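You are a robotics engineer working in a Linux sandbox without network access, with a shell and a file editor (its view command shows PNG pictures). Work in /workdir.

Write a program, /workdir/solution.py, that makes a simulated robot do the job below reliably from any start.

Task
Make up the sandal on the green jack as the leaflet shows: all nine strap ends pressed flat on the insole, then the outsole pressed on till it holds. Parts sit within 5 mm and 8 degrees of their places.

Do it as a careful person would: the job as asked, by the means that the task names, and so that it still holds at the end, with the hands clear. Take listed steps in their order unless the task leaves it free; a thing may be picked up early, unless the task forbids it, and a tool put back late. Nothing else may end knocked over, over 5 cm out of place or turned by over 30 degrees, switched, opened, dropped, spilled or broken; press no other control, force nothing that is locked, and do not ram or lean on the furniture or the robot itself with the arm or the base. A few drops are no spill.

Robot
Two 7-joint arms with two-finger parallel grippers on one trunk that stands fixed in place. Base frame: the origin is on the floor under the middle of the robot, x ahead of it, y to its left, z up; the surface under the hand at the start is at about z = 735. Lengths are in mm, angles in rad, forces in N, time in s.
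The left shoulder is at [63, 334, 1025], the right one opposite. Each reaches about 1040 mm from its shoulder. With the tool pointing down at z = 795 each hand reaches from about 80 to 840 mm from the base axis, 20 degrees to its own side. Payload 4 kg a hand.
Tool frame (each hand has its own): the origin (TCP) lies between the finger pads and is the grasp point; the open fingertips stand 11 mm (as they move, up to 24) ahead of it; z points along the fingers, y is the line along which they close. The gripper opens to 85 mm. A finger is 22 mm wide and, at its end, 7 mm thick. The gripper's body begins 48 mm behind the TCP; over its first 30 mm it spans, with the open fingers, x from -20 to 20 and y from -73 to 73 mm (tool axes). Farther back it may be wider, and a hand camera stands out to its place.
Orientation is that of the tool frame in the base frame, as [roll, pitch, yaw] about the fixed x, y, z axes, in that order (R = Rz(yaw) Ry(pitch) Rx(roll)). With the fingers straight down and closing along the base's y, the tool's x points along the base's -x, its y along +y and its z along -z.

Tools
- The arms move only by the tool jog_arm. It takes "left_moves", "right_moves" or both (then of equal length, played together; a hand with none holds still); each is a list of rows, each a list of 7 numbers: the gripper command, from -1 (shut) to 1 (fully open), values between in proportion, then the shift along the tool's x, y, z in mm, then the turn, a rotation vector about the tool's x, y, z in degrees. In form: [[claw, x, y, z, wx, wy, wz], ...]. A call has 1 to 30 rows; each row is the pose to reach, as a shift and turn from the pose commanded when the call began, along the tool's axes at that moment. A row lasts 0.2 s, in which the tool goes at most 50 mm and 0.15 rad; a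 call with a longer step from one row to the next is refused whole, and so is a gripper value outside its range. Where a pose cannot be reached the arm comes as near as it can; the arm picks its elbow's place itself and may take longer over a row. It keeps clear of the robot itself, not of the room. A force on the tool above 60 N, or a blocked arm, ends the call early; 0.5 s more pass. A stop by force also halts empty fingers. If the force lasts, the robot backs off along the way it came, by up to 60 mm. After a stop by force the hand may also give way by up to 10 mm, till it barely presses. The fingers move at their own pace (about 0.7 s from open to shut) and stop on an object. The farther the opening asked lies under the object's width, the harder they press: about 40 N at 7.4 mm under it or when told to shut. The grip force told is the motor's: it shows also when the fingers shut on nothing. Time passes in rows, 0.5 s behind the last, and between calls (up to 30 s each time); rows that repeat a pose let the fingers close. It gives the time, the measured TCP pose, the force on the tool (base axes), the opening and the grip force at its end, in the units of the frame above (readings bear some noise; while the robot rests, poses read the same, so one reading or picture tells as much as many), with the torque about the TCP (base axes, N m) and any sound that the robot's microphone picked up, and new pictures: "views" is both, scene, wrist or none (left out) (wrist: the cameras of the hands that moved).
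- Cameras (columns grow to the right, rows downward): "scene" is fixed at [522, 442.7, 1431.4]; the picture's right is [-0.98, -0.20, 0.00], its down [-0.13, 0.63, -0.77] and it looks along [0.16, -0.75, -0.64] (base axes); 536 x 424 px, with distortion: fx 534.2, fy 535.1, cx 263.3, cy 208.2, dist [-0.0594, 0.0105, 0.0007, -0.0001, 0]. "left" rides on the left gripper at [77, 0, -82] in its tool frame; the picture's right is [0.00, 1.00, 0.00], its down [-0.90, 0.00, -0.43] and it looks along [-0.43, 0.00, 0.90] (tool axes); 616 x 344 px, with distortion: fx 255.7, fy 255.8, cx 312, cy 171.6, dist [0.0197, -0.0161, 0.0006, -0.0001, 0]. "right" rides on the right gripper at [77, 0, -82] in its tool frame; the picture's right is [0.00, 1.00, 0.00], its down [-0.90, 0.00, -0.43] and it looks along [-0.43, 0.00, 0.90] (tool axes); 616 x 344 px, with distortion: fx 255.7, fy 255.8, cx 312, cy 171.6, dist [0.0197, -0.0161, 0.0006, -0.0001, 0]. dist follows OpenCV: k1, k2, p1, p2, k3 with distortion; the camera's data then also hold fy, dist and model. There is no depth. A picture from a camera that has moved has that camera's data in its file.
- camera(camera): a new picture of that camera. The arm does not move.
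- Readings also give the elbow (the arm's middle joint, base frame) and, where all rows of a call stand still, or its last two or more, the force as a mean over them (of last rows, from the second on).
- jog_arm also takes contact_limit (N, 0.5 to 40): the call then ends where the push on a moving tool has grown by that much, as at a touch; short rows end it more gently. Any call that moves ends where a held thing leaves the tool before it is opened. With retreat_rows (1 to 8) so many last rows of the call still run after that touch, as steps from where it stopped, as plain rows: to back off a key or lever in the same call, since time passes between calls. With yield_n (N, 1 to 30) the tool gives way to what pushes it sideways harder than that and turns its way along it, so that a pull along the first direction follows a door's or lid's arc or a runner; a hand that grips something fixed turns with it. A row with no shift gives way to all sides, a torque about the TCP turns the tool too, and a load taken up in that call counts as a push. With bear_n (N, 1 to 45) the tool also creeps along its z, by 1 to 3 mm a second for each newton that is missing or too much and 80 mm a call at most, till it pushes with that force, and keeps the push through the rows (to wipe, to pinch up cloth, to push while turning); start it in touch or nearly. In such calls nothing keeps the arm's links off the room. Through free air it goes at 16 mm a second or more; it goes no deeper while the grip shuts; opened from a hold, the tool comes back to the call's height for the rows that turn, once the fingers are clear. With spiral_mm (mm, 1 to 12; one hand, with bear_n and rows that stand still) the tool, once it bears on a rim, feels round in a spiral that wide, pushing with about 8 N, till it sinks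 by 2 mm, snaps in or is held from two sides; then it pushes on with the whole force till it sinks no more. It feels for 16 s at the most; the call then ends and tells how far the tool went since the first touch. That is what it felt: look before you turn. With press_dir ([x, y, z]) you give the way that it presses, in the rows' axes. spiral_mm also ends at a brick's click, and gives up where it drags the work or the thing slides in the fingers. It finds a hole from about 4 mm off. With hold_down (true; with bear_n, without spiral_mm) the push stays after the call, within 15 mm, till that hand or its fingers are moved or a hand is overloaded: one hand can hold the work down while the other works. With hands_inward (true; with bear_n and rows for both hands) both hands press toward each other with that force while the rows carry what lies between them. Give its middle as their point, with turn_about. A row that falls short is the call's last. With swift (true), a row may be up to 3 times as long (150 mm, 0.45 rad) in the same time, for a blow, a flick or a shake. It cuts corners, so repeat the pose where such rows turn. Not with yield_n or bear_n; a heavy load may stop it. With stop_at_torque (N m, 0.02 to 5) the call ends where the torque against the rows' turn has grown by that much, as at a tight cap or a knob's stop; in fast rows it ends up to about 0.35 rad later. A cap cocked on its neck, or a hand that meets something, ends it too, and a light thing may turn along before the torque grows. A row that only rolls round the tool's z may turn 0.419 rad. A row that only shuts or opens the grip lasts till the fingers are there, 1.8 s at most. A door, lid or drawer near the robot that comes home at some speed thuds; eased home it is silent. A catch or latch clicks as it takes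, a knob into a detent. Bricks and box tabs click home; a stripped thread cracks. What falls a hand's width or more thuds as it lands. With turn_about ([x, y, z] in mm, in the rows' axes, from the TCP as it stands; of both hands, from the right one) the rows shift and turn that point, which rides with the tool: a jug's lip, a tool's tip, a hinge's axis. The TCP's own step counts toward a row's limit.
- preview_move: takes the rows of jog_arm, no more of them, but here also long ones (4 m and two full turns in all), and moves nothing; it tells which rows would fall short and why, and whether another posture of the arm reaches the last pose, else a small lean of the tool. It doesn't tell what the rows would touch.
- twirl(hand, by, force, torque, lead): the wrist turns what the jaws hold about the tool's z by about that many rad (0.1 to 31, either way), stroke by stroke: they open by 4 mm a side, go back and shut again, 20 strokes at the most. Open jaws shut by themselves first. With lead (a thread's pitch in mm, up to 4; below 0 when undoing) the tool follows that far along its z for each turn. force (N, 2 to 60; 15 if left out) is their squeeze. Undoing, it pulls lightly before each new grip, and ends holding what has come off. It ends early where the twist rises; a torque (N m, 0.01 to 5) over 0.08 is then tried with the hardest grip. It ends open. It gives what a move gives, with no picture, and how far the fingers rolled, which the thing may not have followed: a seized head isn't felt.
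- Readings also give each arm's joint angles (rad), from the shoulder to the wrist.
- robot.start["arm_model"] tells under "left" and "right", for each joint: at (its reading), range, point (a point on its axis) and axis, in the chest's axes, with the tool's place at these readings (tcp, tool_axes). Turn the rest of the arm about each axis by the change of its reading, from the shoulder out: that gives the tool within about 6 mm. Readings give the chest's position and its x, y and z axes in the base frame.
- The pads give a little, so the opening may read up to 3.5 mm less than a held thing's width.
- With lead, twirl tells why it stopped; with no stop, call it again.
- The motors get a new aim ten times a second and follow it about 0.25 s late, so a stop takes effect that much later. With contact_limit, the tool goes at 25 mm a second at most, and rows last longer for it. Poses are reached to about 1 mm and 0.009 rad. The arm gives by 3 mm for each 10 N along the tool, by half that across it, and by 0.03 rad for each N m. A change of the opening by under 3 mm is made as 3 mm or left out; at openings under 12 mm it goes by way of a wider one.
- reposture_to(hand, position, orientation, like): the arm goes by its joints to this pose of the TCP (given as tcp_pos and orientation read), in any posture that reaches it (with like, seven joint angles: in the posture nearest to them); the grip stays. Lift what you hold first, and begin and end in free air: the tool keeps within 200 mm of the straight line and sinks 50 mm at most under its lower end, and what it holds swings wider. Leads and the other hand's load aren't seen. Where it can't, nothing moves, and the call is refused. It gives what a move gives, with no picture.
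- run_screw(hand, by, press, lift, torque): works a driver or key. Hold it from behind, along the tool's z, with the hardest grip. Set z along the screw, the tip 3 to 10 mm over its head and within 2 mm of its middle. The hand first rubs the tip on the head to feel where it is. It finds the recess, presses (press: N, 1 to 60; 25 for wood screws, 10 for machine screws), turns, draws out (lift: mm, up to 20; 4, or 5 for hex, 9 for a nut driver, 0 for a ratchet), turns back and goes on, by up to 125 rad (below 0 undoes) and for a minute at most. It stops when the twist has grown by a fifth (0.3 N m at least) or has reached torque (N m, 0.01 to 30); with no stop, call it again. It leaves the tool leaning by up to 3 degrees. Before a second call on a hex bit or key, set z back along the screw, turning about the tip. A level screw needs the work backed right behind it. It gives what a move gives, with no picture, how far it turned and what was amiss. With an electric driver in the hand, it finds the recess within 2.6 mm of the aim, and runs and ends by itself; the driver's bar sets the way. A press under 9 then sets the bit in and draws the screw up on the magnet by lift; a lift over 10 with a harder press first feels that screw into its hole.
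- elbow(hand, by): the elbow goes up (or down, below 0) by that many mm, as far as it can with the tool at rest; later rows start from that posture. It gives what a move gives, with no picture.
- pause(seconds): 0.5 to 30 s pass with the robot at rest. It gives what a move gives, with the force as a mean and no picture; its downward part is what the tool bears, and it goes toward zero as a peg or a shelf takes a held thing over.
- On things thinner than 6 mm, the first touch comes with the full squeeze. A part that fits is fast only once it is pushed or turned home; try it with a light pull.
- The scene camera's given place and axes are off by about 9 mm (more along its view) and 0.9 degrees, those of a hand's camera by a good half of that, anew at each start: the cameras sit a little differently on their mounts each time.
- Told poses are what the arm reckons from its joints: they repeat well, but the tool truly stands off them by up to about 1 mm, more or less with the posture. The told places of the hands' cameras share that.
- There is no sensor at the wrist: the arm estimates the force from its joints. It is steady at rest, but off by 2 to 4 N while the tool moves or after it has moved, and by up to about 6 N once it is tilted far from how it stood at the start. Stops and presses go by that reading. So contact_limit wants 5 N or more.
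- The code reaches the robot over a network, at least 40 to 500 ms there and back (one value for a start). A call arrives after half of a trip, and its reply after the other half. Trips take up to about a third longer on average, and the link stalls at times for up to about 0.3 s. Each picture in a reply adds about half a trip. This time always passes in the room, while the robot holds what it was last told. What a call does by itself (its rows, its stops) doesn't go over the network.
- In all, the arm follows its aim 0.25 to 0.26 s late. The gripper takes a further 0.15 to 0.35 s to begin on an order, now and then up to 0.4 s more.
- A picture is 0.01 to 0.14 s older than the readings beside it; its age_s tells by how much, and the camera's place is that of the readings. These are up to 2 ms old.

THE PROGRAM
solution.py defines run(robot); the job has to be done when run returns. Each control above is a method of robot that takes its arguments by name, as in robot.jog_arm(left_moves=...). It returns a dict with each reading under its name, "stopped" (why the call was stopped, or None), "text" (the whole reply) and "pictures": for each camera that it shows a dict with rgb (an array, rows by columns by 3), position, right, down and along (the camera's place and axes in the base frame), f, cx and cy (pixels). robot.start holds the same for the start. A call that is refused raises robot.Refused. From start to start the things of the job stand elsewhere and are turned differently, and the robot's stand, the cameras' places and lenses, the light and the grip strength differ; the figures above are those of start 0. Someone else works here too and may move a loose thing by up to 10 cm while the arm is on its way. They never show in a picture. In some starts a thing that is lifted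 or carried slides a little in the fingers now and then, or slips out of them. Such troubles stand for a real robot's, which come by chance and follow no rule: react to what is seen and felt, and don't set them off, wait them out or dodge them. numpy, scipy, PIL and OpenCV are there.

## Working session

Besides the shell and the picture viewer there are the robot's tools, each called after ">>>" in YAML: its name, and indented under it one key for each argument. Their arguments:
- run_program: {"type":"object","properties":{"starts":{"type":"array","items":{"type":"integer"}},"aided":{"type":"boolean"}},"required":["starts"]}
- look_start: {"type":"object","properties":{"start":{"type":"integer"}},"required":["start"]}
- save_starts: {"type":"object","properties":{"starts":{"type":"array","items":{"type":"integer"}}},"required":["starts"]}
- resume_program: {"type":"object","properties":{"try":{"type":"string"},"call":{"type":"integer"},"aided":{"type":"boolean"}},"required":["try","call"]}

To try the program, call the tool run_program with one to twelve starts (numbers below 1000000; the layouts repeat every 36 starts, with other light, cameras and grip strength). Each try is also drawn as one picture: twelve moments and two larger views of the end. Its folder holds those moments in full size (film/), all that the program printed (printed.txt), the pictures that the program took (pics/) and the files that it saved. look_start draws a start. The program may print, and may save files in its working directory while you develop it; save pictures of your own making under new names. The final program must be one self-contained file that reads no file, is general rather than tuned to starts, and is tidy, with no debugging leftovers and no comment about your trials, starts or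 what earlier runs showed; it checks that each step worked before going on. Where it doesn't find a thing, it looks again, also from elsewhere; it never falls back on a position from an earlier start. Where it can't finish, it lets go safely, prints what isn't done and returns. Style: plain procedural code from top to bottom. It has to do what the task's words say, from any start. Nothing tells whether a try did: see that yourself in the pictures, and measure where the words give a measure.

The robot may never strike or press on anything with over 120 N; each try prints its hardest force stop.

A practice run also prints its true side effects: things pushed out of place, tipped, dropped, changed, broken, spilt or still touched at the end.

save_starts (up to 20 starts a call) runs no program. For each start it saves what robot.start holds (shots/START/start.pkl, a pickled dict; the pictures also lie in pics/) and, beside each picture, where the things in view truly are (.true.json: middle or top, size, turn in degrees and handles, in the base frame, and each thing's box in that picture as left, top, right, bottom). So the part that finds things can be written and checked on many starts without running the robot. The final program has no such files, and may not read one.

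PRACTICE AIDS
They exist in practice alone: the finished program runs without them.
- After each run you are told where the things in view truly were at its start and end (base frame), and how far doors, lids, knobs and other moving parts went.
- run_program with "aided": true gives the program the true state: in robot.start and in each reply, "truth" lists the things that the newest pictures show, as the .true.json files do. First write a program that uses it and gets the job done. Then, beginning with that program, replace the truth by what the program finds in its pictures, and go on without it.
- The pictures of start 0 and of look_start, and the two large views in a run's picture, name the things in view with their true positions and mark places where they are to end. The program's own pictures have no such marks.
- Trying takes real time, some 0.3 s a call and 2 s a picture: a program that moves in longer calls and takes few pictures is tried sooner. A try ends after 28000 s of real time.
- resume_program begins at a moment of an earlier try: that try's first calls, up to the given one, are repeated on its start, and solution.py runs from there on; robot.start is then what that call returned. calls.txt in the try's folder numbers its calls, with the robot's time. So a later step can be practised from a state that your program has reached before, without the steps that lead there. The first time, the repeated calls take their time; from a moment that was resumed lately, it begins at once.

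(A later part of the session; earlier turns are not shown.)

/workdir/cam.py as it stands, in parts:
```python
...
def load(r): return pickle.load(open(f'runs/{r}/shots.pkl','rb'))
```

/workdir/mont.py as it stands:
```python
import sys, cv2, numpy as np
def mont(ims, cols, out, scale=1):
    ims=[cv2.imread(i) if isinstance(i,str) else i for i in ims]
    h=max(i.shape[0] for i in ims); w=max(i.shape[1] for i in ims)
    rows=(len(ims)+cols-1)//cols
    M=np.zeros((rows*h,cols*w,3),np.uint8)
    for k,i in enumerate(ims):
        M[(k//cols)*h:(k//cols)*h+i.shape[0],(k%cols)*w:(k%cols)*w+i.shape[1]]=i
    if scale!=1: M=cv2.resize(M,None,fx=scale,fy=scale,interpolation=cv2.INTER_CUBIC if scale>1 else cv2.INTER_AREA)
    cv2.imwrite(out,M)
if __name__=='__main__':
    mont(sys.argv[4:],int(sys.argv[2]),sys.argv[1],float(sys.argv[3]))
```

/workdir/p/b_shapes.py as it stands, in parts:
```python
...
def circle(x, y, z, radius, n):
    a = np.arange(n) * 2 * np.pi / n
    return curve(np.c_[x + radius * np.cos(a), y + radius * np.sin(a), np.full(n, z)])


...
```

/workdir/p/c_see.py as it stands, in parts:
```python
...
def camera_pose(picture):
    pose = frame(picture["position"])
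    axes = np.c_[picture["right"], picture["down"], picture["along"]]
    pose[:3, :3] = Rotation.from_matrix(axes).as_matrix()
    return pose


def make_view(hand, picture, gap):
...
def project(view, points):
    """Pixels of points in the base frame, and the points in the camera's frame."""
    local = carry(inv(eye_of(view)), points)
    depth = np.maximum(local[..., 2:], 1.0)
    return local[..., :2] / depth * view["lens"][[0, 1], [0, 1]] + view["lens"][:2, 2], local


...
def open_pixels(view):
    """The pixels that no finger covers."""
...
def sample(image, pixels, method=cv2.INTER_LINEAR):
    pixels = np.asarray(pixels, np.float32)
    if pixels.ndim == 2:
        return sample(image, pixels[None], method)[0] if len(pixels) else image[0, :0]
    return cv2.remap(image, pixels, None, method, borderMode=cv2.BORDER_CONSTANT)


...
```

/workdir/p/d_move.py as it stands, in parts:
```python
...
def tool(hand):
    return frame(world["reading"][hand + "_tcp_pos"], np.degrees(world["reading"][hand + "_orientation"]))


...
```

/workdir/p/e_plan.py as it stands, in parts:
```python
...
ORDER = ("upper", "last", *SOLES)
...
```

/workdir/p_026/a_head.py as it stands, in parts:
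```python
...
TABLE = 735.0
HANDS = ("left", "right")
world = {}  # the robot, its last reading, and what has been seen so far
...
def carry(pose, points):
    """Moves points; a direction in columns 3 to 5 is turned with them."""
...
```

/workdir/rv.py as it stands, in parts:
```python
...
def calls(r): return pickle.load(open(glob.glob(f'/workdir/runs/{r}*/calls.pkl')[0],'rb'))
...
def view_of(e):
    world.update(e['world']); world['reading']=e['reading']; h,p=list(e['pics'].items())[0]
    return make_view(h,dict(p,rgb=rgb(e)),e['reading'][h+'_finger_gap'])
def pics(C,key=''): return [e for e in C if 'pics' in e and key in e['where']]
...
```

```bash
cd /workdir && cat p/h_press.py p/i_run.py hook.py; cat rv.py; cat mk.sh lg.sh f.sh resume.py
```

```text
# ---------------------------------------------------------------------------- pressing

TIP_EDGE = (-11, 0, fingertip(0))  # the shut fingertips' edge that is lowest when the hand leans


def presser(points):
    """A hand that reaches the points with its shut fingers leaning toward its shoulder, and
    its pose when the fingertips' edge is at the origin."""
    options = []
    for hand, lean in product(HANDS, (15, 22, 30, 38)):
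        x, y, _ = np.mean(points, 0) - shoulder(hand)
        pose = frame(angles=(0, -lean, np.degrees(np.arctan2(y, x)))) @ pointing_down((0, 0, 0), 180)
        pose = pose @ frame(np.negative(TIP_EDGE))
        cost = strain(hand, [frame(point) @ pose for point in points]).max()
        options.append((cost + lean / 8 + np.hypot(x, y) / 200, hand, pose))
    return min(options, key=lambda option: option[0])[1:]


def fold(hand, stance, strap, height):
    """Sweeps a strap's end inward with the fingertips and presses it down to a height over its fold."""
    upper, (hinge, out, across) = world["poses"]["upper"], strap_axes(strap)
    out, across = upper[:3, :3] @ out, upper[:3, :3] @ across
    height -= np.interp(hinge[0], (20, 60), (0, 2))  # the last gives a little toward the toe
    hinge = carry(upper, hinge) - 3 * across * (across @ stance[:3, 0])
    tips = carry(stance, hand_hull(0))
    start = (tips[tips[:, 2] < 15] @ -out).max() + 14

    def at(outward, up):
        return frame(hinge + outward * out + (0, 0, up)) @ stance

    return (move(hand, at(start, 24), step=25) and move(hand, at(start, 6), step=8, hold=1)
            and move(hand, at(-8.5, 6), step=5) and move(hand, at(-8.5, height), step=2, hold=3)
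            and move(hand, at(-8.5, 24), step=10))


def lies_flat(strap, views):
    """Whether a strap's end covers the insole's yellow rim, and shows its edges there."""
    upper = world["poses"]["upper"]
    spots = carry(upper, strap_axes(strap)[0] + np.outer((0.65, 0.75), strap_end(strap, True)))
    yellow = np.hstack([colours_at(view, "yellow", spots) for view in views])
    flat, standing = [sum(edge_hits(view, carry(upper, end_edges(strap, way))).sum() for view in views)
                      for way in (True, False)]
    return len(yellow) > 0 and yellow.mean() < 0.4 and flat > 0.7 * standing


def follow_upper(views):
    """Measures the upper anew: it has a little play on the last."""
    level = raised(flattened(world["poses"]["upper"]), seat_of("upper")[2, 3])
    world["poses"]["upper"] = refine(world["shapes"]["upper"], level, views, (3, 3, 1, 0.5, 0.5, 2), COARSE[2:],
                                     things_but("upper"))


def fold_ends():
    """Folds eight ends and then the ninth. Those that spring back are pressed again, deeper."""
    hand, stance = presser([carry(world["poses"]["upper"], strap_axes(strap)[0]) + (20, 0, 24) for strap in STRAPS])
    see_with(hand)
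    heights, folded = {strap: [0.5, -1.5, -4, -7] for strap in STRAPS}, []
    while True:
        views = close_views(hand, raised(world["poses"]["upper"], FOLD_Z), 190)
        world["shapes"]["upper"] = upper_shape(folded)
        follow_upper(views)
        folded = [strap for strap in STRAPS if lies_flat(strap, views)]
        if folded == STRAPS:
            world["shapes"]["upper"] = upper_shape(folded)
            return hand
        travel(hand, frame(carry(world["poses"]["upper"], (0, 0, FOLD_Z + 35))) @ stance, gap=0)
        for strap in [strap for strap in STRAPS[:8] if strap not in folded] or STRAPS[8:]:
            if not (heights[strap] and fold(hand, stance, strap, heights[strap].pop(0))):
                raise RuntimeError(f"strap end {STRAPS.index(strap) + 1} does not stay flat")
            folded.append(strap)


def press_outsole():
    """Bears on the outsole's cross. The arm gives way outward, so the push aims a little inward."""
    cross = carry(world["poses"]["outsole"], (-12, 0, 7))
    hand, stance = presser([cross + (0, 0, 30)])
    park(other(hand))
    touch = frame(cross) @ stance
    travel(hand, raised(touch, 20), gap=0)
    settle(hand, raised(touch, 10))
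    move(hand, raised(touch, -8), step=2, contact_limit=5)
    push = unit(0.17 * unit((shoulder(hand) - cross) * (1, 1, 0)) - (0, 0, 1))
    move(hand, hold=29, bear_n=45, press_dir=(push @ tool(hand)[:3, :3]).tolist())
    move(hand, frame(-55 * push) @ tool(hand), step=10)


def upper_rose(before, after):
    """Whether the upper has moved up between two views from one place."""
    pose = world["poses"]["upper"]
    edges = edges_seen(world["shapes"]["upper"], pose, eye_of(before)[:3, 3], things_but("upper"))[:, :3]
    points = np.vstack([carry(raised(pose, z), edges[edges[:, 2] < VAMP_TOP]) for z in range(-3, 4)])
    old, new = [view["tone"] - cv2.GaussianBlur(view["tone"], (0, 0), 3) for view in (before, after)]
    old = sample(old, project(before, points)[0])
    stayed, rose = [abs(sample(new, project(after, points + (0, 0, rise))[0]) - old).sum() for rise in (0, 5)]
    return stayed > 0.55 * rose


def outsole_holds(views):
    """Lifts the outsole a little, while the other hand's camera sees whether the upper comes along."""
    plan = plan_for("outsole", world["poses"]["outsole"], views[0]["hand"])
    hand = plan["hand"]
    if hand is None or not (grip("outsole", plan, views) or grip("outsole", plan, locate("outsole", hand))):
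        raise RuntimeError("the outsole could not be gripped to try whether it holds")
    rest, watcher = tool(hand), other(hand)
    before = look(watcher, world["poses"]["upper"][:3, 3], 300, (55 if watcher == "right" else -55, 0, 0))
    move(hand, raised(rest, 7), step=2, hold=3)
    holds = upper_rose(before, snap(watcher))
    move(hand, raised(rest, -1), step=2, hold=1, contact_limit=8)
    if not holds:
        rub(hand, rest)
    let_go(hand, JAWS["outsole"][2])
    park(watcher)
    return holds


def bond():
    """Lays the outsole on and presses it. Tells whether it holds; if not, it is taken off again."""
    hand = hand_for("outsole")
    follow_upper(locate("insole", hand))
    hand = place("outsole", hand)
    for _ in range(2):
        press_outsole()
        if outsole_holds(locate("outsole", hand)):
            return True
    plan = stopover("outsole", hand)
    bring("outsole", plan, locate("outsole", plan["hand"] or hand))
    return False


# ----------------------------------------------------------------------------- the job

def begin(robot):
    start = robot.start
    world.update(robot=robot, reading=start, arm=start["arm_model"], chest=np.array(start["chest position"]),
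                 grip=dict.fromkeys(HANDS, 1.0), held={}, poses={}, jack={},
                 mount_error=dict.fromkeys(HANDS, np.eye(4)),
                 grasps={name: list(grasps(name)) for name in ORDER}, failed={name: [] for name in ORDER})
    world["mount"] = {hand: inv(tool(hand)) @ camera_pose(start["pictures"][hand]) for hand in HANDS}
    world["shapes"] = dict(jack=jack_shape(), upper=upper_shape(), last=last_shape(), insole=insole_shape(),
                           outsole=outsole_shape())


def clear_off():
    for hand in list(world["held"]):
        put_back(hand)
    for hand in HANDS:
        park(hand)


def run(robot):
    begin(robot)
    to_do = ["upper on the jack", "last on the pin", "insole on the last", "strap ends flat", "outsole pressed on"]
    try:
        find_jack()
        for name in SOLES:
            free_sole(name)
        for name in ("upper", "last", "insole"):
            place(name, hand_for(name))
            to_do.pop(0)
        for _ in range(3):
            hand = fold_ends()
            to_do = to_do[-1:]
            place("insole", hand, 1.6)
            if bond():
                print("The sandal is made up.")
                break
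        else:
            raise RuntimeError("the outsole does not hold")
    except (RuntimeError, robot.Refused) as trouble:
        print(f"Stopped: {trouble}. Not done: {', '.join(to_do)}.")
    try:
        clear_off()
    except (RuntimeError, robot.Refused) as trouble:
        print(f"The hands could not be taken away: {trouble}.")


# ===== practice hook =====
import pickle, sys, traceback, time, copy
np.set_printoptions(precision=1, suppress=True, linewidth=200)
LOG = dict(calls=[], events=[], n=0, truth={})
NAMES = dict(upper='moulded upper', last='drilled last', insole='cemented insole', outsole='filled outsole')
ORD = 'first second third fourth fifth sixth seventh eighth ninth'.split()
TXT = open('log.txt', 'w')
def six(M): return np.r_[M[:3, 3], Rotation.from_matrix(M[:3, :3]).as_euler('xyz', degrees=True)]
def say(*a): print(LOG['n'], '%.0fs' % world['reading']['time'], *a, file=TXT, flush=True)
def where():
    return '/'.join(f.name for f in traceback.extract_stack() if f.name in globals() and f.name not in ('run', 'where', 'move', '_run'))
class Spy:
    def __init__(s, r): s.r = r; s.start = r.start; s.Refused = r.Refused
    def __getattr__(s, k):
        def f(**kw):
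            try: r = getattr(s.r, k)(**kw)
            except s.Refused as e: say('REFUSED', k, e); raise
            LOG['n'] += 1
            if r.get('truth'):
                LOG['truth'] = {t['name']: t for t in r['truth']}
            e = dict(n=LOG['n'], kind=k, where=where(), kw={a: b for a, b in kw.items()}, reply={a: b for a, b in r.items() if a not in ('pictures', 'truth')})
            if r.get('pictures'):
                e['pics'] = {h: dict(p, rgb=cv2.imencode('.png', p['rgb'])[1]) for h, p in r['pictures'].items()}
                e['truth'] = LOG['truth']; e['reading'] = {a: b for a, b in world['reading'].items() if a not in ('pictures', 'truth')}
                e['world'] = copy.deepcopy({a: world[a] for a in ('mount', 'mount_error', 'jack', 'poses', 'held', 'grip')})
            LOG['calls'].append(e)
            if k == 'jog_arm':
                h = 'left' if 'left_moves' in kw else 'right'
                if r['stopped'] or r.get('sound') or 'bear_n' in kw: say('  ', e['where'], h, 'stop:', (r['stopped'] or '')[11:80], 'sound:', r.get('sound'), 'F', r[h + '_force'], 'at', r[h + '_tcp_pos'], 'gap', r[h + '_finger_gap'])
            return r
        return f
def true_pose(n, T=None):
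    T = T or LOG['truth']
    if NAMES[n] not in T: return None
    t = T[NAMES[n]]; M = frame(t['centre'], (0, 0, t['yaw']))
    if n == 'upper':
        A = [(0, 0, 0)]; B = [t['centre']]
        for o, s in zip(ORD, STRAPS):
            if o + ' strap end' in T: A.append((s[0], s[1], 34.5)); B.append(T[o + ' strap end']['pivot'])
        if len(A) > 3:
            A, B = np.array(A), np.array(B); M[:3, :3] = Rotation.align_vectors(B - B.mean(0), A - A.mean(0))[0].as_matrix(); M[:3, 3] = B.mean(0) - M[:3, :3] @ A.mean(0)
    return M
def err(n, P):
    T = true_pose(n)
    return '' if T is None else f"err {six(inv(T) @ P)} tilt {LOG['truth'][NAMES[n]]['tilt']}"
def rel(P): return six(inv(world['poses']['jack']) @ P)
def state():
    return ' '.join(f"{n[0]}{rel(true_pose(n))[[0, 1, 2, 5]]}" for n in ORDER if true_pose(n) is not None and norm(rel(true_pose(n))[:2]) < 40) + ' ' + str([LOG['truth'].get(o + ' strap end', {}).get('now') for o in ORD])
def wrap(name, after):
    g = globals()[name]
    def w(*a, **k):
        r = g(*a, **k)
        try: after(r, *a, **k)
        except Exception: say('hook', traceback.format_exc())
        return r
    globals()[name] = w
_agreement = agreement
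def agreement(*a, **k):
    LOG['score'] = _agreement(*a, **k); return LOG['score']
wrap('search', lambda r, n, *a: say('search', n, '%.2f' % r[0], six(r[1]), err(n, r[1]) if n != 'jack' else ''))
wrap('measure', lambda r, n, *a: say('measure', n, '%.2f' % r[0], 'rel', rel(r[1]), err(n, r[1])))
wrap('calibrate', lambda r, h, *a: say('calibrate', h, six(r)[[0, 1, 5]], six(world['mount_error'][h])))
def desc(g):
    G = g['taken']; return 'roll %.0f pitch %.0f yaw %.0f flip %d cost %.1f' % (np.degrees(np.arcsin(G[2,1])), np.degrees(np.arctan(G[2,0]/G[2,2])), np.degrees(np.arctan(-G[0,1]/(G[1,1]+1e-9))), G[0,0]<0, g['cost'])
wrap('put_back', lambda r, *a: say('PUT BACK'))
wrap('stopover', lambda r, *a: say('stopover', r['hand'], r['hand'] and (six(r['seat']), desc(r))))
wrap('grip', lambda r, n, g, *a: say('grip', n, g['hand'], r, 'score %.2f' % LOG['score'], 'gap', gap_of(g['hand']), desc(g)))
wrap('look_at_held', lambda r, h: say('held', r, '%.2f' % LOG.get('best', 0), 'gap', gap_of(h), 'rel', rel(tool(h) @ world['held'][h][1]), err(world['held'][h][0], tool(h) @ world['held'][h][1])))
wrap('lay', lambda r, *a: say('lay', r))
wrap('slide', lambda r, *a: say('slid'))
wrap('place', lambda r, n, *a: say('PLACED', n, state()))
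wrap('presser', lambda r, *a: say('presser', r[0], six(r[1])[3:]))
wrap('fold', lambda r, h, st, s, d: (not r or d != .5) and say('fold', STRAPS.index(s), d, r))
def _flat(r, s, views):
    t = LOG['truth'].get(ORD[STRAPS.index(s)] + ' strap end', {}).get('now')
    if t is not None and (abs(t) < 10) != r: say('WRONG FLAT', STRAPS.index(s), r, t)
wrap('lies_flat', _flat)
wrap('fold_ends', lambda r, *a: say('FOLDED', state()))
wrap('outsole_holds', lambda r, *a: say('HOLDS', r, state()))
wrap('best_of', lambda r, *a: LOG.update(best=r[0]))
_run = run
def run(robot):
    try: _run(Spy(robot))
    finally:
        say('END', state() if 'jack' in world['poses'] else '', 'cpu', time.process_time())
        pickle.dump(LOG['calls'], open('calls.pkl', 'wb'))
import glob,pickle,time,sys,os
for f in sorted(glob.glob('/workdir/p/[a-h]_*.py')): exec(compile(open(f).read(),f,'exec'))
from mont import mont
np.set_printoptions(precision=1,suppress=True,linewidth=190)
def six(M): return np.r_[M[:3,3],Rotation.from_matrix(M[:3,:3]).as_euler('xyz',degrees=True)]
NAMES=dict(upper='moulded upper',last='drilled last',insole='cemented insole',outsole='filled outsole')
ORD='first second third fourth fifth sixth seventh eighth ninth'.split()
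def shapes(): world['shapes']=dict(jack=jack_shape(),upper=upper_shape(),last=last_shape(),insole=insole_shape(),outsole=outsole_shape())
def true_pose(T,n):
    if NAMES[n] not in T: return None
    t=T[NAMES[n]]; M=frame(t['centre'],(0,0,t['yaw']))
    if n=='upper':
        A=[(0,0,0)];B=[t['centre']]
        for o,s in zip(ORD,STRAPS):
            if o+' strap end' in T: A.append((s[0],s[1],34.5)); B.append(T[o+' strap end']['pivot'])
        if len(A)>3:
            A,B=np.array(A),np.array(B); M[:3,:3]=Rotation.align_vectors(B-B.mean(0),A-A.mean(0))[0].as_matrix(); M[:3,3]=B.mean(0)-M[:3,:3]@A.mean(0)
    return M
def calls(r): return pickle.load(open(glob.glob(f'/workdir/runs/{r}*/calls.pkl')[0],'rb'))
def rgb(e): return cv2.imdecode(list(e['pics'].values())[0]['rgb'],1)
def view_of(e):
    world.update(e['world']); world['reading']=e['reading']; h,p=list(e['pics'].items())[0]
    return make_view(h,dict(p,rgb=rgb(e)),e['reading'][h+'_finger_gap'])
def pics(C,key=''): return [e for e in C if 'pics' in e and key in e['where']]
def bright(im): return np.clip(255*(im/(np.percentile(im,99.5)+1))**.8,0,255).astype(np.uint8)
def plain(E,cols=3,scale=.7,out='v/a.png'):
    ims=[]
    for e in E:
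        im=bright(rgb(e)[:,:,::-1]).copy(); cv2.putText(im,f"{e['n']} {e['where'][-28:]}",(5,22),0,.7,(0,0,255),2); ims.append(im)
    mont(ims,cols,out,scale)
def draw(view,things,C,half,out=450,lab='',others=(),dots=True):
    uv,l=project(view,np.array(C,float)); r=half*256/l[2]; s=out/(2*r); M=np.array([[s,0,out/2-s*uv[0]],[0,s,out/2-s*uv[1]]])
    im=cv2.warpAffine(view['tone'][:,:,::-1].copy(),M,(out,out),flags=cv2.INTER_CUBIC); im=(np.maximum(im,0)/12)**2-4; im=bright(np.maximum(im,0))
    if dots: fr=cv2.warpAffine(open_pixels(view),M,(out,out)); im[fr==0,0]=120
    for sh,P in things if dots else ():
        for u in edge_pixels(view,carry(P,edges_seen(sh,P,eye_of(view)[:3,3],others)))[1]*s+M[:,2]:
            if abs(u).max()<3000: cv2.circle(im,(int(u[0]*16),int(u[1]*16)),13,(255,0,255),-1,cv2.LINE_AA,4)
    cv2.putText(im,str(lab),(5,22),0,.7,(0,0,255),2); return im
def rd(e,h):
    r=e['reply']; return r.get(h+'_tcp_pos'),r.get(h+'_force'),r.get(h+'_finger_gap'),r.get(h+'_grasp_force'),(r['stopped'] or '')[:70]
shapes()
#!/bin/bash
cd /workdir; cat p/*.py "$@" > solution.py; python -m py_compile solution.py && wc -l solution.py
#!/bin/bash
# short log: only the unusual
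for d in /workdir/runs/$1_start*; do echo "== $(basename $d) $(cat $d/printed.txt | tail -1 | cut -c1-120)"; python3 - $d <<'P'
import sys,re
L=open(sys.argv[1]+'/log.txt').read().split('\n')
out=[]
for l in L:
    w=l.split()
    if len(w)<3: continue
    k=w[2]
    if k=='grip': out.append(f"{w[0]}:{w[3][0]}{w[4][0]}{'+' if w[5]=='True' else '-FAIL'}")
    elif k=='held':
        if w[3]!='True' or float(w[4])<.45: out.append(f"held{w[3][0]}{w[4]}")
    elif k=='lay' and w[3]=='False': out.append('LAYFAIL')
    elif k in('slid','PUT','stopover','WRONG','REFUSED','hook'): out.append(k)
    elif k=='fold': out.append(f'f{w[3]}@{w[4]}')
    elif k=='HOLDS': out.append('HOLDS'+w[3])
    elif k=='measure' and float(w[4])<.3: out.append(f'{w[0]}:low-{w[3][0]}')
    elif 'stop:' in l and 'force on the tool changed' not in l and 'stop:  sound' not in l: out.append(f"{w[0]}:STOP({l.split('): ')[1][:24] if '): ' in l else l})")
    elif k=='END': out.append(re.sub(r'\s+',' ',re.sub(r'\[(0\.2|None|, )*\]','',l.split('cpu')[0])))
print(' '.join(out))
P
done
#!/bin/bash
awk -v a=$2 -v b=$3 '$1>=a && $1<=b' /workdir/runs/$1/log.txt | cut -c1-230 | sed 's/  */ /g; s/: the force on the tool changed by as much as was a/ dF/; s/sound: None//; s/\[ /[/g; s/ \]/]/g'
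import sys,pickle,glob,base64,zlib
r,n=sys.argv[1],int(sys.argv[2])
C=pickle.load(open(glob.glob(f'runs/{r}*/calls.pkl')[0],'rb'))
e=[e for e in C if 'pics' in e and e['n']<=n][-1]; W=e['world']
W['arm']=pickle.load(open('shots/0/start.pkl','rb'))['arm_model']
for c in C:
    if c['n']<=n:
        for h in('left','right'):
            if h+'_moves' in c['kw']: W['grip'][h]=c['kw'][h+'_moves'][-1][0]
print(f'''
import base64
def begin(robot):
    world.update(pickle.loads(base64.b64decode({base64.b64encode(pickle.dumps(W))!r})))
    world.update(robot=robot, reading=robot.start, chest=np.array([0,0,1024.8])); LOG['n']={n}
    world["shapes"] = dict(jack=jack_shape(), upper=upper_shape(), last=last_shape(), insole=insole_shape(), outsole=outsole_shape())
    world.update(grasps={{name: list(grasps(name)) for name in ORDER}}, failed={{name: [] for name in ORDER}})
    world["reading"]=robot.pause(seconds=.5)
''')
```

```bash
cd /workdir && export OMP_NUM_THREADS=1 OPENBLAS_NUM_THREADS=1; ls shots | sort -n | tr '\n' ' '; ls runs | tail -50 | tr '\n' ' '; cat > t_wb.py <<'E'
exec(open("rv.py").read())
ims=[]
for s in range(38):
    try: S=pickle.load(open(f'shots/{s}/start.pkl','rb'))
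    except Exception: continue
    world.update(reading=S,mount_error=dict.fromkeys(HANDS,np.eye(4)),jack={})
    world["mount"] = {hand: inv(tool(hand)) @ camera_pose(S["pictures"][hand]) for hand in HANDS}
    out=[]
    for h in HANDS:
        v=make_view(h,S['pictures'][h],85)
        pts=np.array([(x,y,z) for x in range(-5,9,2) for y in (-42.6,42.6) for z in range(-20,1,2)])
        t=sample(v['tone'],project(v,carry(v['tool'],pts))[0]); m=np.median(t,0); l=2*np.log(m)
        out.append(f"{h[0]} {m.round(0)} warm {l[0]-l[1]:+.2f} lemon {l[1]-l[2]:+.2f}")
        if s in (0,14,32): 
            im=S['pictures'][h]['rgb'][:,:,::-1].copy()
            for u in project(v,carry(v['tool'],pts))[0]: cv2.circle(im,(int(u[0]),int(u[1])),0,(255,0,255))
            ims.append(im)
    print(s,*out)
mont(ims,2,'v/a.png',1)
E
python t_wb.py
```

```text
0 1 2 3 4 5 6 7 8 9 10 11 12 13 14 15 16 17 18 19 20 21 22 23 24 25 26 27 28 29 30 31 32 33 34 35 36 37 017_start29 018_start29 019_start0 019_start5 020_start1 020_start10 020_start16 020_start20 020_start23 020_start31 020_start32 020_start34 020_start4 020_start9 021_start9 022_start9 023_start9 024_start0 024_start5 024_start9 025_start0 025_start20 025_start31 025_start34 025_start4 025_start9 026_start0 026_start1 026_start2 026_start3 026_start31 026_start32 026_start4 026_start6 027_start11 027_start12 027_start3 027_start32 027_start33 027_start4 027_start7 027_start8 028_start8 029_start8 030_start10 030_start12 030_start13 030_start14 030_start32 030_start4 0 l [79. 79. 74.] warm -0.01 lemon +0.14 r [104.  97.  85.] warm +0.14 lemon +0.26
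1 l [94. 90. 86.] warm +0.08 lemon +0.10 r [90. 88. 85.] warm +0.04 lemon +0.06
2 l [90. 88. 84.] warm +0.05 lemon +0.08 r [98. 97. 94.] warm +0.02 lemon +0.06
3 l [92. 90. 87.] warm +0.03 lemon +0.08 r [108. 102.  96.] warm +0.12 lemon +0.13
4 l [85. 81. 75.] warm +0.09 lemon +0.15 r [112. 107. 101.] warm +0.08 lemon +0.12
5 l [88. 84. 79.] warm +0.08 lemon +0.14 r [100.  96.  88.] warm +0.07 lemon +0.18
6 l [97. 93. 88.] warm +0.08 lemon +0.11 r [95. 91. 83.] warm +0.10 lemon +0.18
7 l [77. 74. 70.] warm +0.07 lemon +0.11 r [90. 84. 75.] warm +0.13 lemon +0.24
8 l [93. 91. 86.] warm +0.04 lemon +0.10 r [97. 92. 79.] warm +0.11 lemon +0.30
9 l [82. 83. 82.] warm -0.02 lemon +0.03 r [91. 85. 80.] warm +0.12 lemon +0.13
10 l [97. 97. 94.] warm -0.01 lemon +0.07 r [96. 91. 83.] warm +0.10 lemon +0.19
11 l [87. 83. 77.] warm +0.09 lemon +0.17 r [104. 102.  98.] warm +0.04 lemon +0.09
12 l [90. 89. 86.] warm +0.02 lemon +0.09 r [95. 91. 82.] warm +0.08 lemon +0.21
13 l [118. 117. 115.] warm +0.01 lemon +0.05 r [84. 80. 76.] warm +0.09 lemon +0.12
14 l [104. 101.  95.] warm +0.06 lemon +0.12 r [ 99. 110. 112.] warm -0.21 lemon -0.03
15 l [92. 89. 77.] warm +0.08 lemon +0.29 r [103. 100.  94.] warm +0.04 lemon +0.14
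16 l [97. 93. 88.] warm +0.10 lemon +0.11 r [97. 93. 88.] warm +0.09 lemon +0.11
17 l [92. 89. 83.] warm +0.07 lemon +0.12 r [107. 106. 104.] warm +0.02 lemon +0.04
18 l [87. 86. 84.] warm +0.01 lemon +0.06 r [104.  99.  89.] warm +0.10 lemon +0.21
19 l [105. 105. 102.] warm +0.01 lemon +0.05 r [111. 112. 111.] warm -0.01 lemon +0.01
20 l [82. 79. 76.] warm +0.08 lemon +0.07 r [91. 84. 77.] warm +0.14 lemon +0.18
21 l [91. 88. 83.] warm +0.07 lemon +0.14 r [97. 91. 83.] warm +0.14 lemon +0.18
22 l [117. 116. 114.] warm +0.02 lemon +0.03 r [97. 91. 85.] warm +0.14 lemon +0.13
23 l [93. 90. 83.] warm +0.07 lemon +0.16 r [122. 114. 108.] warm +0.14 lemon +0.11
24 l [136. 144. 139.] warm -0.11 lemon +0.07 r [86. 81. 74.] warm +0.13 lemon +0.17
25 l [91. 88. 84.] warm +0.06 lemon +0.09 r [106. 103.  99.] warm +0.07 lemon +0.08
26 l [92. 90. 82.] warm +0.05 lemon +0.18 r [97. 97. 94.] warm +0.00 lemon +0.07
27 l [96. 94. 90.] warm +0.05 lemon +0.08 r [91. 84. 73.] warm +0.15 lemon +0.28
28 l [106. 104.  99.] warm +0.03 lemon +0.09 r [112. 109. 102.] warm +0.06 lemon +0.13
29 l [100.  98.  95.] warm +0.03 lemon +0.06 r [103.  93.  87.] warm +0.20 lemon +0.15
30 l [81. 78. 74.] warm +0.07 lemon +0.12 r [84. 79. 74.] warm +0.12 lemon +0.13
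31 l [101. 100.  99.] warm +0.01 lemon +0.02 r [94. 89. 83.] warm +0.10 lemon +0.16
32 l [78. 76. 69.] warm +0.07 lemon +0.17 r [95. 93. 88.] warm +0.04 lemon +0.11
33 l [93. 90. 85.] warm +0.05 lemon +0.12 r [106. 102.  95.] warm +0.07 lemon +0.16
34 l [74. 75. 73.] warm -0.01 lemon +0.04 r [91. 87. 81.] warm +0.08 lemon +0.14
35 l [97. 96. 93.] warm +0.02 lemon +0.06 r [86. 82. 74.] warm +0.09 lemon +0.20
36 l [135. 145. 141.] warm -0.15 lemon +0.05 r [85. 81. 74.] warm +0.10 lemon +0.19
37 l [103. 104.  96.] warm -0.01 lemon +0.16 r [96. 93. 89.] warm +0.06 lemon +0.11
```

View /workdir/v/a.png

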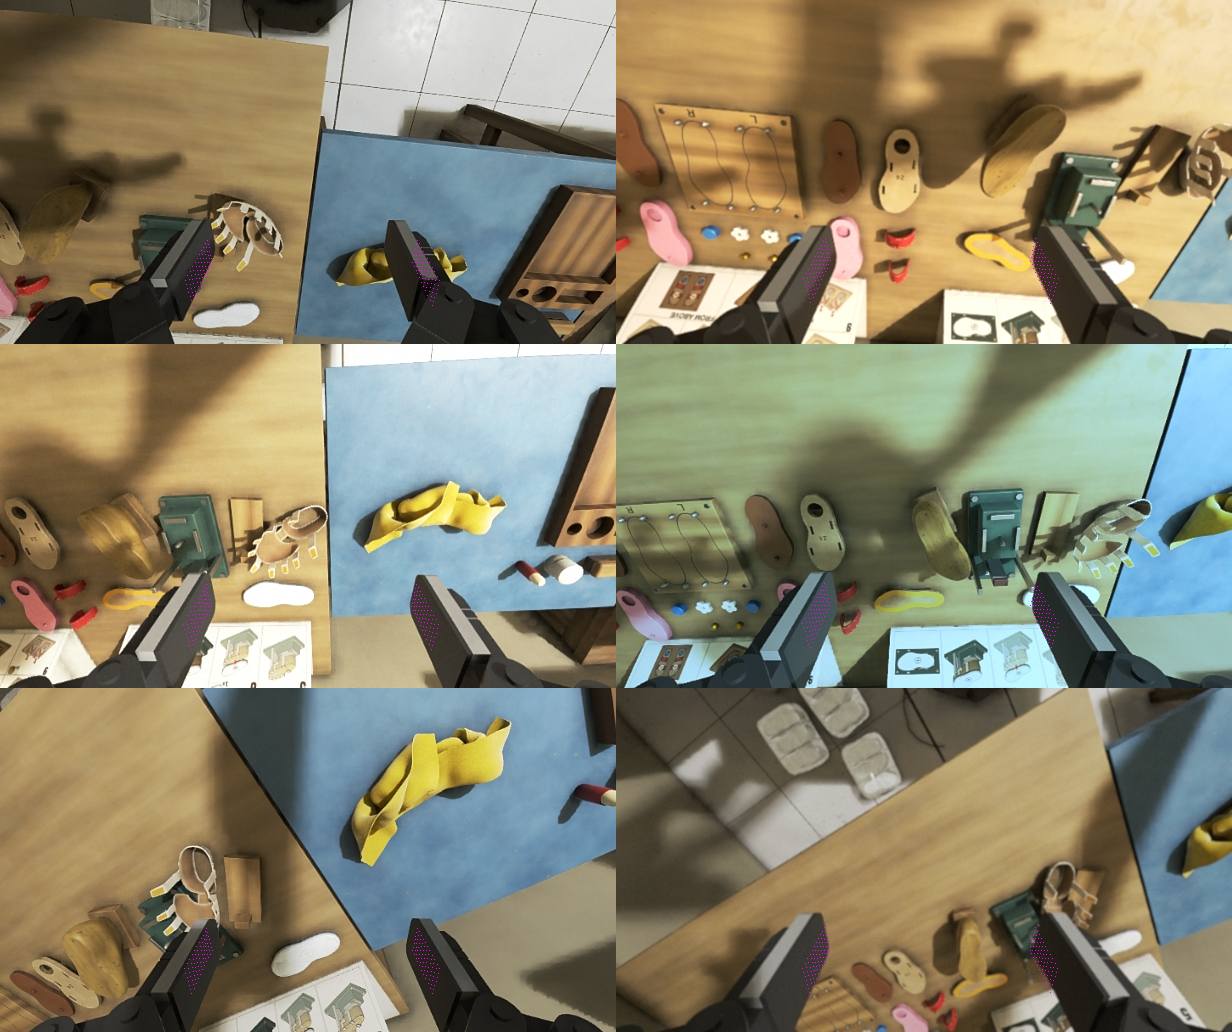

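```bash
cd /workdir && export OMP_NUM_THREADS=1 OPENBLAS_NUM_THREADS=1; cat > t_wb2.py <<'E'
exec(open("rv.py").read())
pts=np.array([(x,y,z) for x in range(-5,9,2) for y in (-42.6,42.6) for z in range(-20,1,2)])
for r in ('030_start14','030_start13'):
  C=calls(r); print(r)
  for e in pics(C)[:40:2]:
    v=view_of(e)
    if v['gap']<80: continue
    t=sample(v['tone'],project(v,carry(v['tool'],pts))[0]); m=np.median(t,0); l=2*np.log(m)
    T=np.array([(x,y,TABLE) for x in range(300,560,10) for y in range(-400,100,10)])
    px=project(v,T)[0]; ok=sample(open_pixels(v),px,cv2.INTER_NEAREST)>0
    tt=2*np.log(np.median(sample(v['tone'],px)[ok],0)) if ok.sum()>10 else np.zeros(3)
    print(e['n'],v['hand'][0],f"{m.round(0)} warm {l[0]-l[1]:+.2f} lemon {l[1]-l[2]:+.2f} | table {tt[0]-tt[1]:+.2f} {tt[1]-tt[2]:+.2f}")
E
python t_wb2.py
```

```text
030_start14
5 r [75. 82. 79.] warm -0.18 lemon +0.08 | table -0.10 +0.24
9 r [81. 87. 84.] warm -0.15 lemon +0.08 | table -0.14 +0.23
13 r [78. 85. 83.] warm -0.18 lemon +0.05 | table -0.07 +0.28
18 l [97. 94. 87.] warm +0.07 lemon +0.15 | table +0.14 +0.41
22 l [91. 88. 81.] warm +0.07 lemon +0.16 | table +0.12 +0.37
26 l [90. 86. 77.] warm +0.10 lemon +0.21 | table +0.12 +0.38
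30 l [86. 80. 69.] warm +0.14 lemon +0.29 | table +0.13 +0.37
35 l [96. 91. 83.] warm +0.10 lemon +0.20 | table +0.09 +0.33
40 r [76. 82. 78.] warm -0.16 lemon +0.10 | table -0.10 +0.31
45 r [91. 99. 95.] warm -0.18 lemon +0.08 | table -0.20 +0.07
49 r [77. 85. 84.] warm -0.20 lemon +0.02 | table -0.04 +0.29
53 r [77. 85. 83.] warm -0.19 lemon +0.05 | table -0.13 +0.25
57 r [75. 81. 78.] warm -0.17 lemon +0.08 | table -0.05 +0.21
61 r [75. 82. 79.] warm -0.18 lemon +0.07 | table -0.09 +0.22
65 r [76. 84. 82.] warm -0.19 lemon +0.04 | table -0.10 +0.27
70 l [88. 87. 82.] warm +0.04 lemon +0.11 | table +0.13 +0.40
74 l [88. 83. 74.] warm +0.11 lemon +0.23 | table +0.11 +0.36
78 l [88. 84. 76.] warm +0.10 lemon +0.20 | table +0.13 +0.39
83 r [83. 91. 90.] warm -0.18 lemon +0.04 | table -0.20 +0.10
87 r [75. 82. 80.] warm -0.18 lemon +0.06 | table -0.03 +0.26
030_start13
4 r [80. 76. 68.] warm +0.11 lemon +0.21 | table +0.11 +0.30
8 r [80. 76. 70.] warm +0.10 lemon +0.16 | table +0.19 +0.36
12 r [83. 80. 72.] warm +0.08 lemon +0.19 | table +0.15 +0.29
17 l [118. 116. 113.] warm +0.03 lemon +0.06 | table +0.15 +0.33
21 l [106. 107. 105.] warm -0.03 lemon +0.04 | table -0.29 -0.18
25 l [111. 110. 106.] warm +0.03 lemon +0.07 | table +0.13 +0.32
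29 l [111. 107. 101.] warm +0.07 lemon +0.12 | table +0.16 +0.33
34 l [159. 149. 127.] warm +0.13 lemon +0.31 | table +0.12 +0.27
39 r [82. 78. 69.] warm +0.10 lemon +0.24 | table +0.15 +0.46
44 r [82. 79. 73.] warm +0.08 lemon +0.13 | table +0.13 +0.33
48 r [78. 76. 71.] warm +0.07 lemon +0.13 | table +0.20 +0.20
52 r [80. 77. 72.] warm +0.07 lemon +0.13 | table +0.17 +0.30
75 r [83. 78. 71.] warm +0.12 lemon +0.19 | table +0.14 +0.40
79 r [82. 78. 70.] warm +0.11 lemon +0.21 | table +0.14 +0.39
83 r [77. 72. 66.] warm +0.11 lemon +0.17 | table +0.12 +0.28
108 r [81. 77. 70.] warm +0.11 lemon +0.18 | table +0.13 +0.27
112 r [80. 76. 69.] warm +0.11 lemon +0.19 | table +0.12 +0.32
```

```bash
cd /workdir && export OMP_NUM_THREADS=1 OPENBLAS_NUM_THREADS=1; cat > t_wb3.py <<'E'
exec(open("rv.py").read())
pts=np.array([(x,y,z) for x in range(-5,9,2) for y in (-42.6,42.6) for z in range(-20,1,2)])
seen=set(); R=[]
for d in sorted(glob.glob('runs/0[23]*_start*/calls.pkl'))[::-1]:
  r=d.split('/')[1]; s=r.split('start')[1]
  if s in seen or int(r[:3])<25: continue
  C=pickle.load(open(d,'rb')); P=pics(C,'survey')[:12]
  if len(P)<12: continue
  seen.add(s)
  later=[e for e in pics(C) if len(e['world']['poses'])==5]
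  if not later: continue
  V=[view_of(e) for e in P]; world.update(later[0]['world'])
  for h in HANDS:
    vs=[v for v in V if v['hand']==h]
    def wl(t): l=2*np.log(np.median(t,0)); return [l[0]-l[1],l[1]-l[2]]
    row=wl(np.vstack([sample(v['tone'],project(v,carry(v['tool'],pts))[0]) for v in vs]))
    for n in ('jack',)+ORDER:
        sp=carry(world['poses'][n],world['shapes'][n]['spots']); T=[]
        for v in vs:
            px=project(v,sp)[0]; ok=sample(open_pixels(v),px,cv2.INTER_NEAREST)>0
            T.append(sample(v['tone'],px)[ok])
        row+=wl(np.vstack(T))
    R.append(row); print(s,h[0],' '.join('%+.2f'%x+(' |' if i%2 else '') for i,x in enumerate(row)))
R=np.array(R); np.set_printoptions(precision=3); N=R[R[:,0]>-.1]
print(N.mean(0)); print(N.std(0)); 
for k in (.5,1): print((N-k*np.tile(N[:,:2],6)).std(0))
E
python t_wb3.py
```

```text
4 l +0.12 +0.21 | -0.21 +0.17 | +0.04 +0.08 | +0.28 +0.57 | +0.24 +1.23 | +0.01 +0.01 |
4 r +0.13 +0.25 | -0.18 +0.18 | +0.14 +0.28 | +0.13 +0.61 | +0.12 +1.04 | -0.00 +0.01 |
32 l +0.05 +0.08 | -0.16 +0.18 | +0.16 +0.31 | +0.24 +0.58 | +0.26 +1.10 | -0.01 +0.01 |
32 r +0.08 +0.17 | -0.10 +0.26 | +0.15 +0.31 | +0.18 +0.56 | +0.19 +0.84 | +0.03 +0.15 |
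14 l +0.10 +0.17 | -0.23 +0.19 | +0.10 +0.31 | +0.26 +0.60 | +0.23 +1.19 | -0.01 +0.01 |
14 r -0.18 +0.07 | -0.45 +0.03 | -0.10 +0.16 | -0.13 +0.46 | -0.14 +0.93 | -0.21 -0.00 |
13 l +0.01 +0.07 | -0.24 +0.11 | +0.07 +0.19 | +0.24 +0.54 | +0.25 +1.13 | -0.01 +0.01 |
13 r +0.09 +0.16 | -0.28 +0.09 | +0.10 +0.28 | +0.14 +0.46 | +0.14 +1.09 | -0.01 -0.02 |
12 l +0.04 +0.11 | -0.27 +0.15 | +0.09 +0.20 | +0.23 +0.52 | +0.15 +1.13 | -0.02 -0.01 |
12 r +0.11 +0.25 | -0.15 +0.17 | +0.05 +0.17 | +0.11 +0.56 | +0.11 +0.89 | +0.01 +0.03 |
10 l +0.04 +0.12 | -0.25 +0.18 | +0.12 +0.32 | +0.24 +0.61 | +0.13 +1.18 | -0.02 +0.00 |
10 r +0.07 +0.23 | -0.25 +0.16 | +0.11 +0.33 | +0.07 +0.57 | +0.07 +0.84 | -0.01 +0.00 |
8 l +0.05 +0.17 | -0.20 +0.19 | +0.08 +0.21 | +0.26 +0.67 | +0.27 +1.21 | +0.01 +0.03 |
8 r +0.11 +0.26 | -0.09 +0.27 | +0.17 +0.32 | +0.17 +0.61 | +0.15 +1.18 | +0.01 +0.14 |
7 l +0.11 +0.16 | -0.24 +0.16 | +0.08 +0.21 | +0.26 +0.56 | +0.41 +1.14 | -0.01 +0.01 |
7 r +0.14 +0.25 | -0.18 +0.16 | +0.19 +0.33 | +0.20 +0.59 | +0.16 +1.14 | -0.00 +0.00 |
33 l +0.07 +0.12 | -0.17 +0.19 | +0.03 +0.03 | +0.27 +0.60 | +0.14 +1.16 | +0.00 -0.00 |
33 r +0.13 +0.24 | -0.06 +0.25 | +0.07 +0.20 | +0.15 +0.60 | +0.29 +0.93 | +0.03 +0.11 |
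3 l +0.06 +0.12 | -0.24 +0.14 | +0.03 +0.12 | +0.26 +0.50 | +0.24 +1.13 | -0.02 +0.00 |
3 r +0.18 +0.24 | -0.01 +0.27 | +0.17 +0.31 | +0.30 +0.56 | +0.18 +1.14 | +0.04 +0.07 |
11 l +0.09 +0.11 | -0.19 +0.18 | +0.19 +0.34 | +0.30 +0.61 | +0.22 +1.19 | +0.02 +0.02 |
11 r +0.10 +0.24 | -0.09 +0.24 | +0.16 +0.32 | +0.14 +0.55 | +0.36 +0.90 | +0.01 +0.10 |
6 l +0.15 +0.21 | -0.20 +0.21 | +0.18 +0.33 | +0.30 +0.65 | +0.25 +1.20 | +0.01 +0.03 |
6 r +0.17 +0.29 | -0.16 +0.21 | +0.22 +0.34 | +0.18 +0.64 | +0.14 +1.04 | +0.01 +0.01 |
31 l +0.05 +0.09 | -0.24 +0.11 | +0.14 +0.18 | +0.24 +0.54 | +0.31 +1.10 | -0.00 -0.01 |
31 r +0.12 +0.17 | -0.24 +0.12 | +0.17 +0.30 | +0.16 +0.50 | +0.13 +1.03 | +0.00 +0.00 |
2 l +0.07 +0.12 | -0.22 +0.14 | +0.11 +0.21 | +0.24 +0.55 | +0.25 +1.14 | +0.00 -0.00 |
2 r +0.08 +0.16 | -0.20 +0.06 | +0.10 +0.20 | +0.21 +0.51 | +0.36 +0.91 | -0.01 +0.04 |
1 l +0.09 +0.13 | -0.21 +0.15 | +0.05 +0.06 | +0.24 +0.60 | +0.22 +1.16 | +0.02 +0.02 |
1 r +0.11 +0.20 | -0.07 +0.23 | +0.04 +0.11 | +0.26 +0.53 | +0.10 +0.99 | -0.02 -0.01 |
0 l +0.07 +0.17 | -0.26 +0.17 | +0.10 +0.25 | +0.23 +0.56 | +0.27 +1.17 | -0.02 +0.00 |
0 r +0.15 +0.30 | -0.18 +0.23 | +0.20 +0.40 | +0.23 +0.64 | +0.17 +1.23 | -0.00 +0.00 |
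9 l -0.00 +0.02 | -0.22 +0.12 | +0.07 +0.19 | +0.17 +0.52 | +0.32 +1.05 | -0.04 -0.02 |
9 r +0.07 +0.14 | -0.17 +0.10 | +0.10 +0.23 | +0.16 +0.50 | +0.17 +1.03 | -0.00 -0.00 |
34 l -0.02 +0.03 | -0.29 +0.08 | +0.03 +0.10 | +nan +nan | +0.29 +1.03 | -0.04 -0.03 |
34 r +0.10 +0.18 | -0.24 +0.12 | +0.12 +0.27 | +0.23 +0.56 | +0.20 +1.12 | +0.02 +0.01 |
20 l +0.04 +0.01 | -0.22 +0.09 | +0.06 +0.06 | +nan +nan | +0.30 +1.09 | +0.04 +0.11 |
20 r +0.13 +0.15 | -0.21 +0.11 | +0.17 +0.20 | +0.20 +0.56 | +0.17 +1.10 | +0.04 +0.04 |
[ 0.088  0.165 -0.193  0.166  0.113  0.232    nan    nan  0.215  1.086  0.001  0.024]
[0.045 0.072 0.065 0.054 0.053 0.093   nan   nan 0.081 0.107 0.02  0.043]
[0.022 0.036 0.057 0.042 0.045 0.08    nan   nan 0.091 0.117 0.021 0.049]
[0.    0.    0.057 0.056 0.047 0.083   nan   nan 0.105 0.136 0.039 0.074]
numpy/_core/fromnumeric.py:3860: RuntimeWarning: Mean of empty slice.
  return _methods._mean(a, axis=axis, dtype=dtype,
numpy/_core/_methods.py:136: RuntimeWarning: invalid value encountered in divide
  ret = um.true_divide(
```

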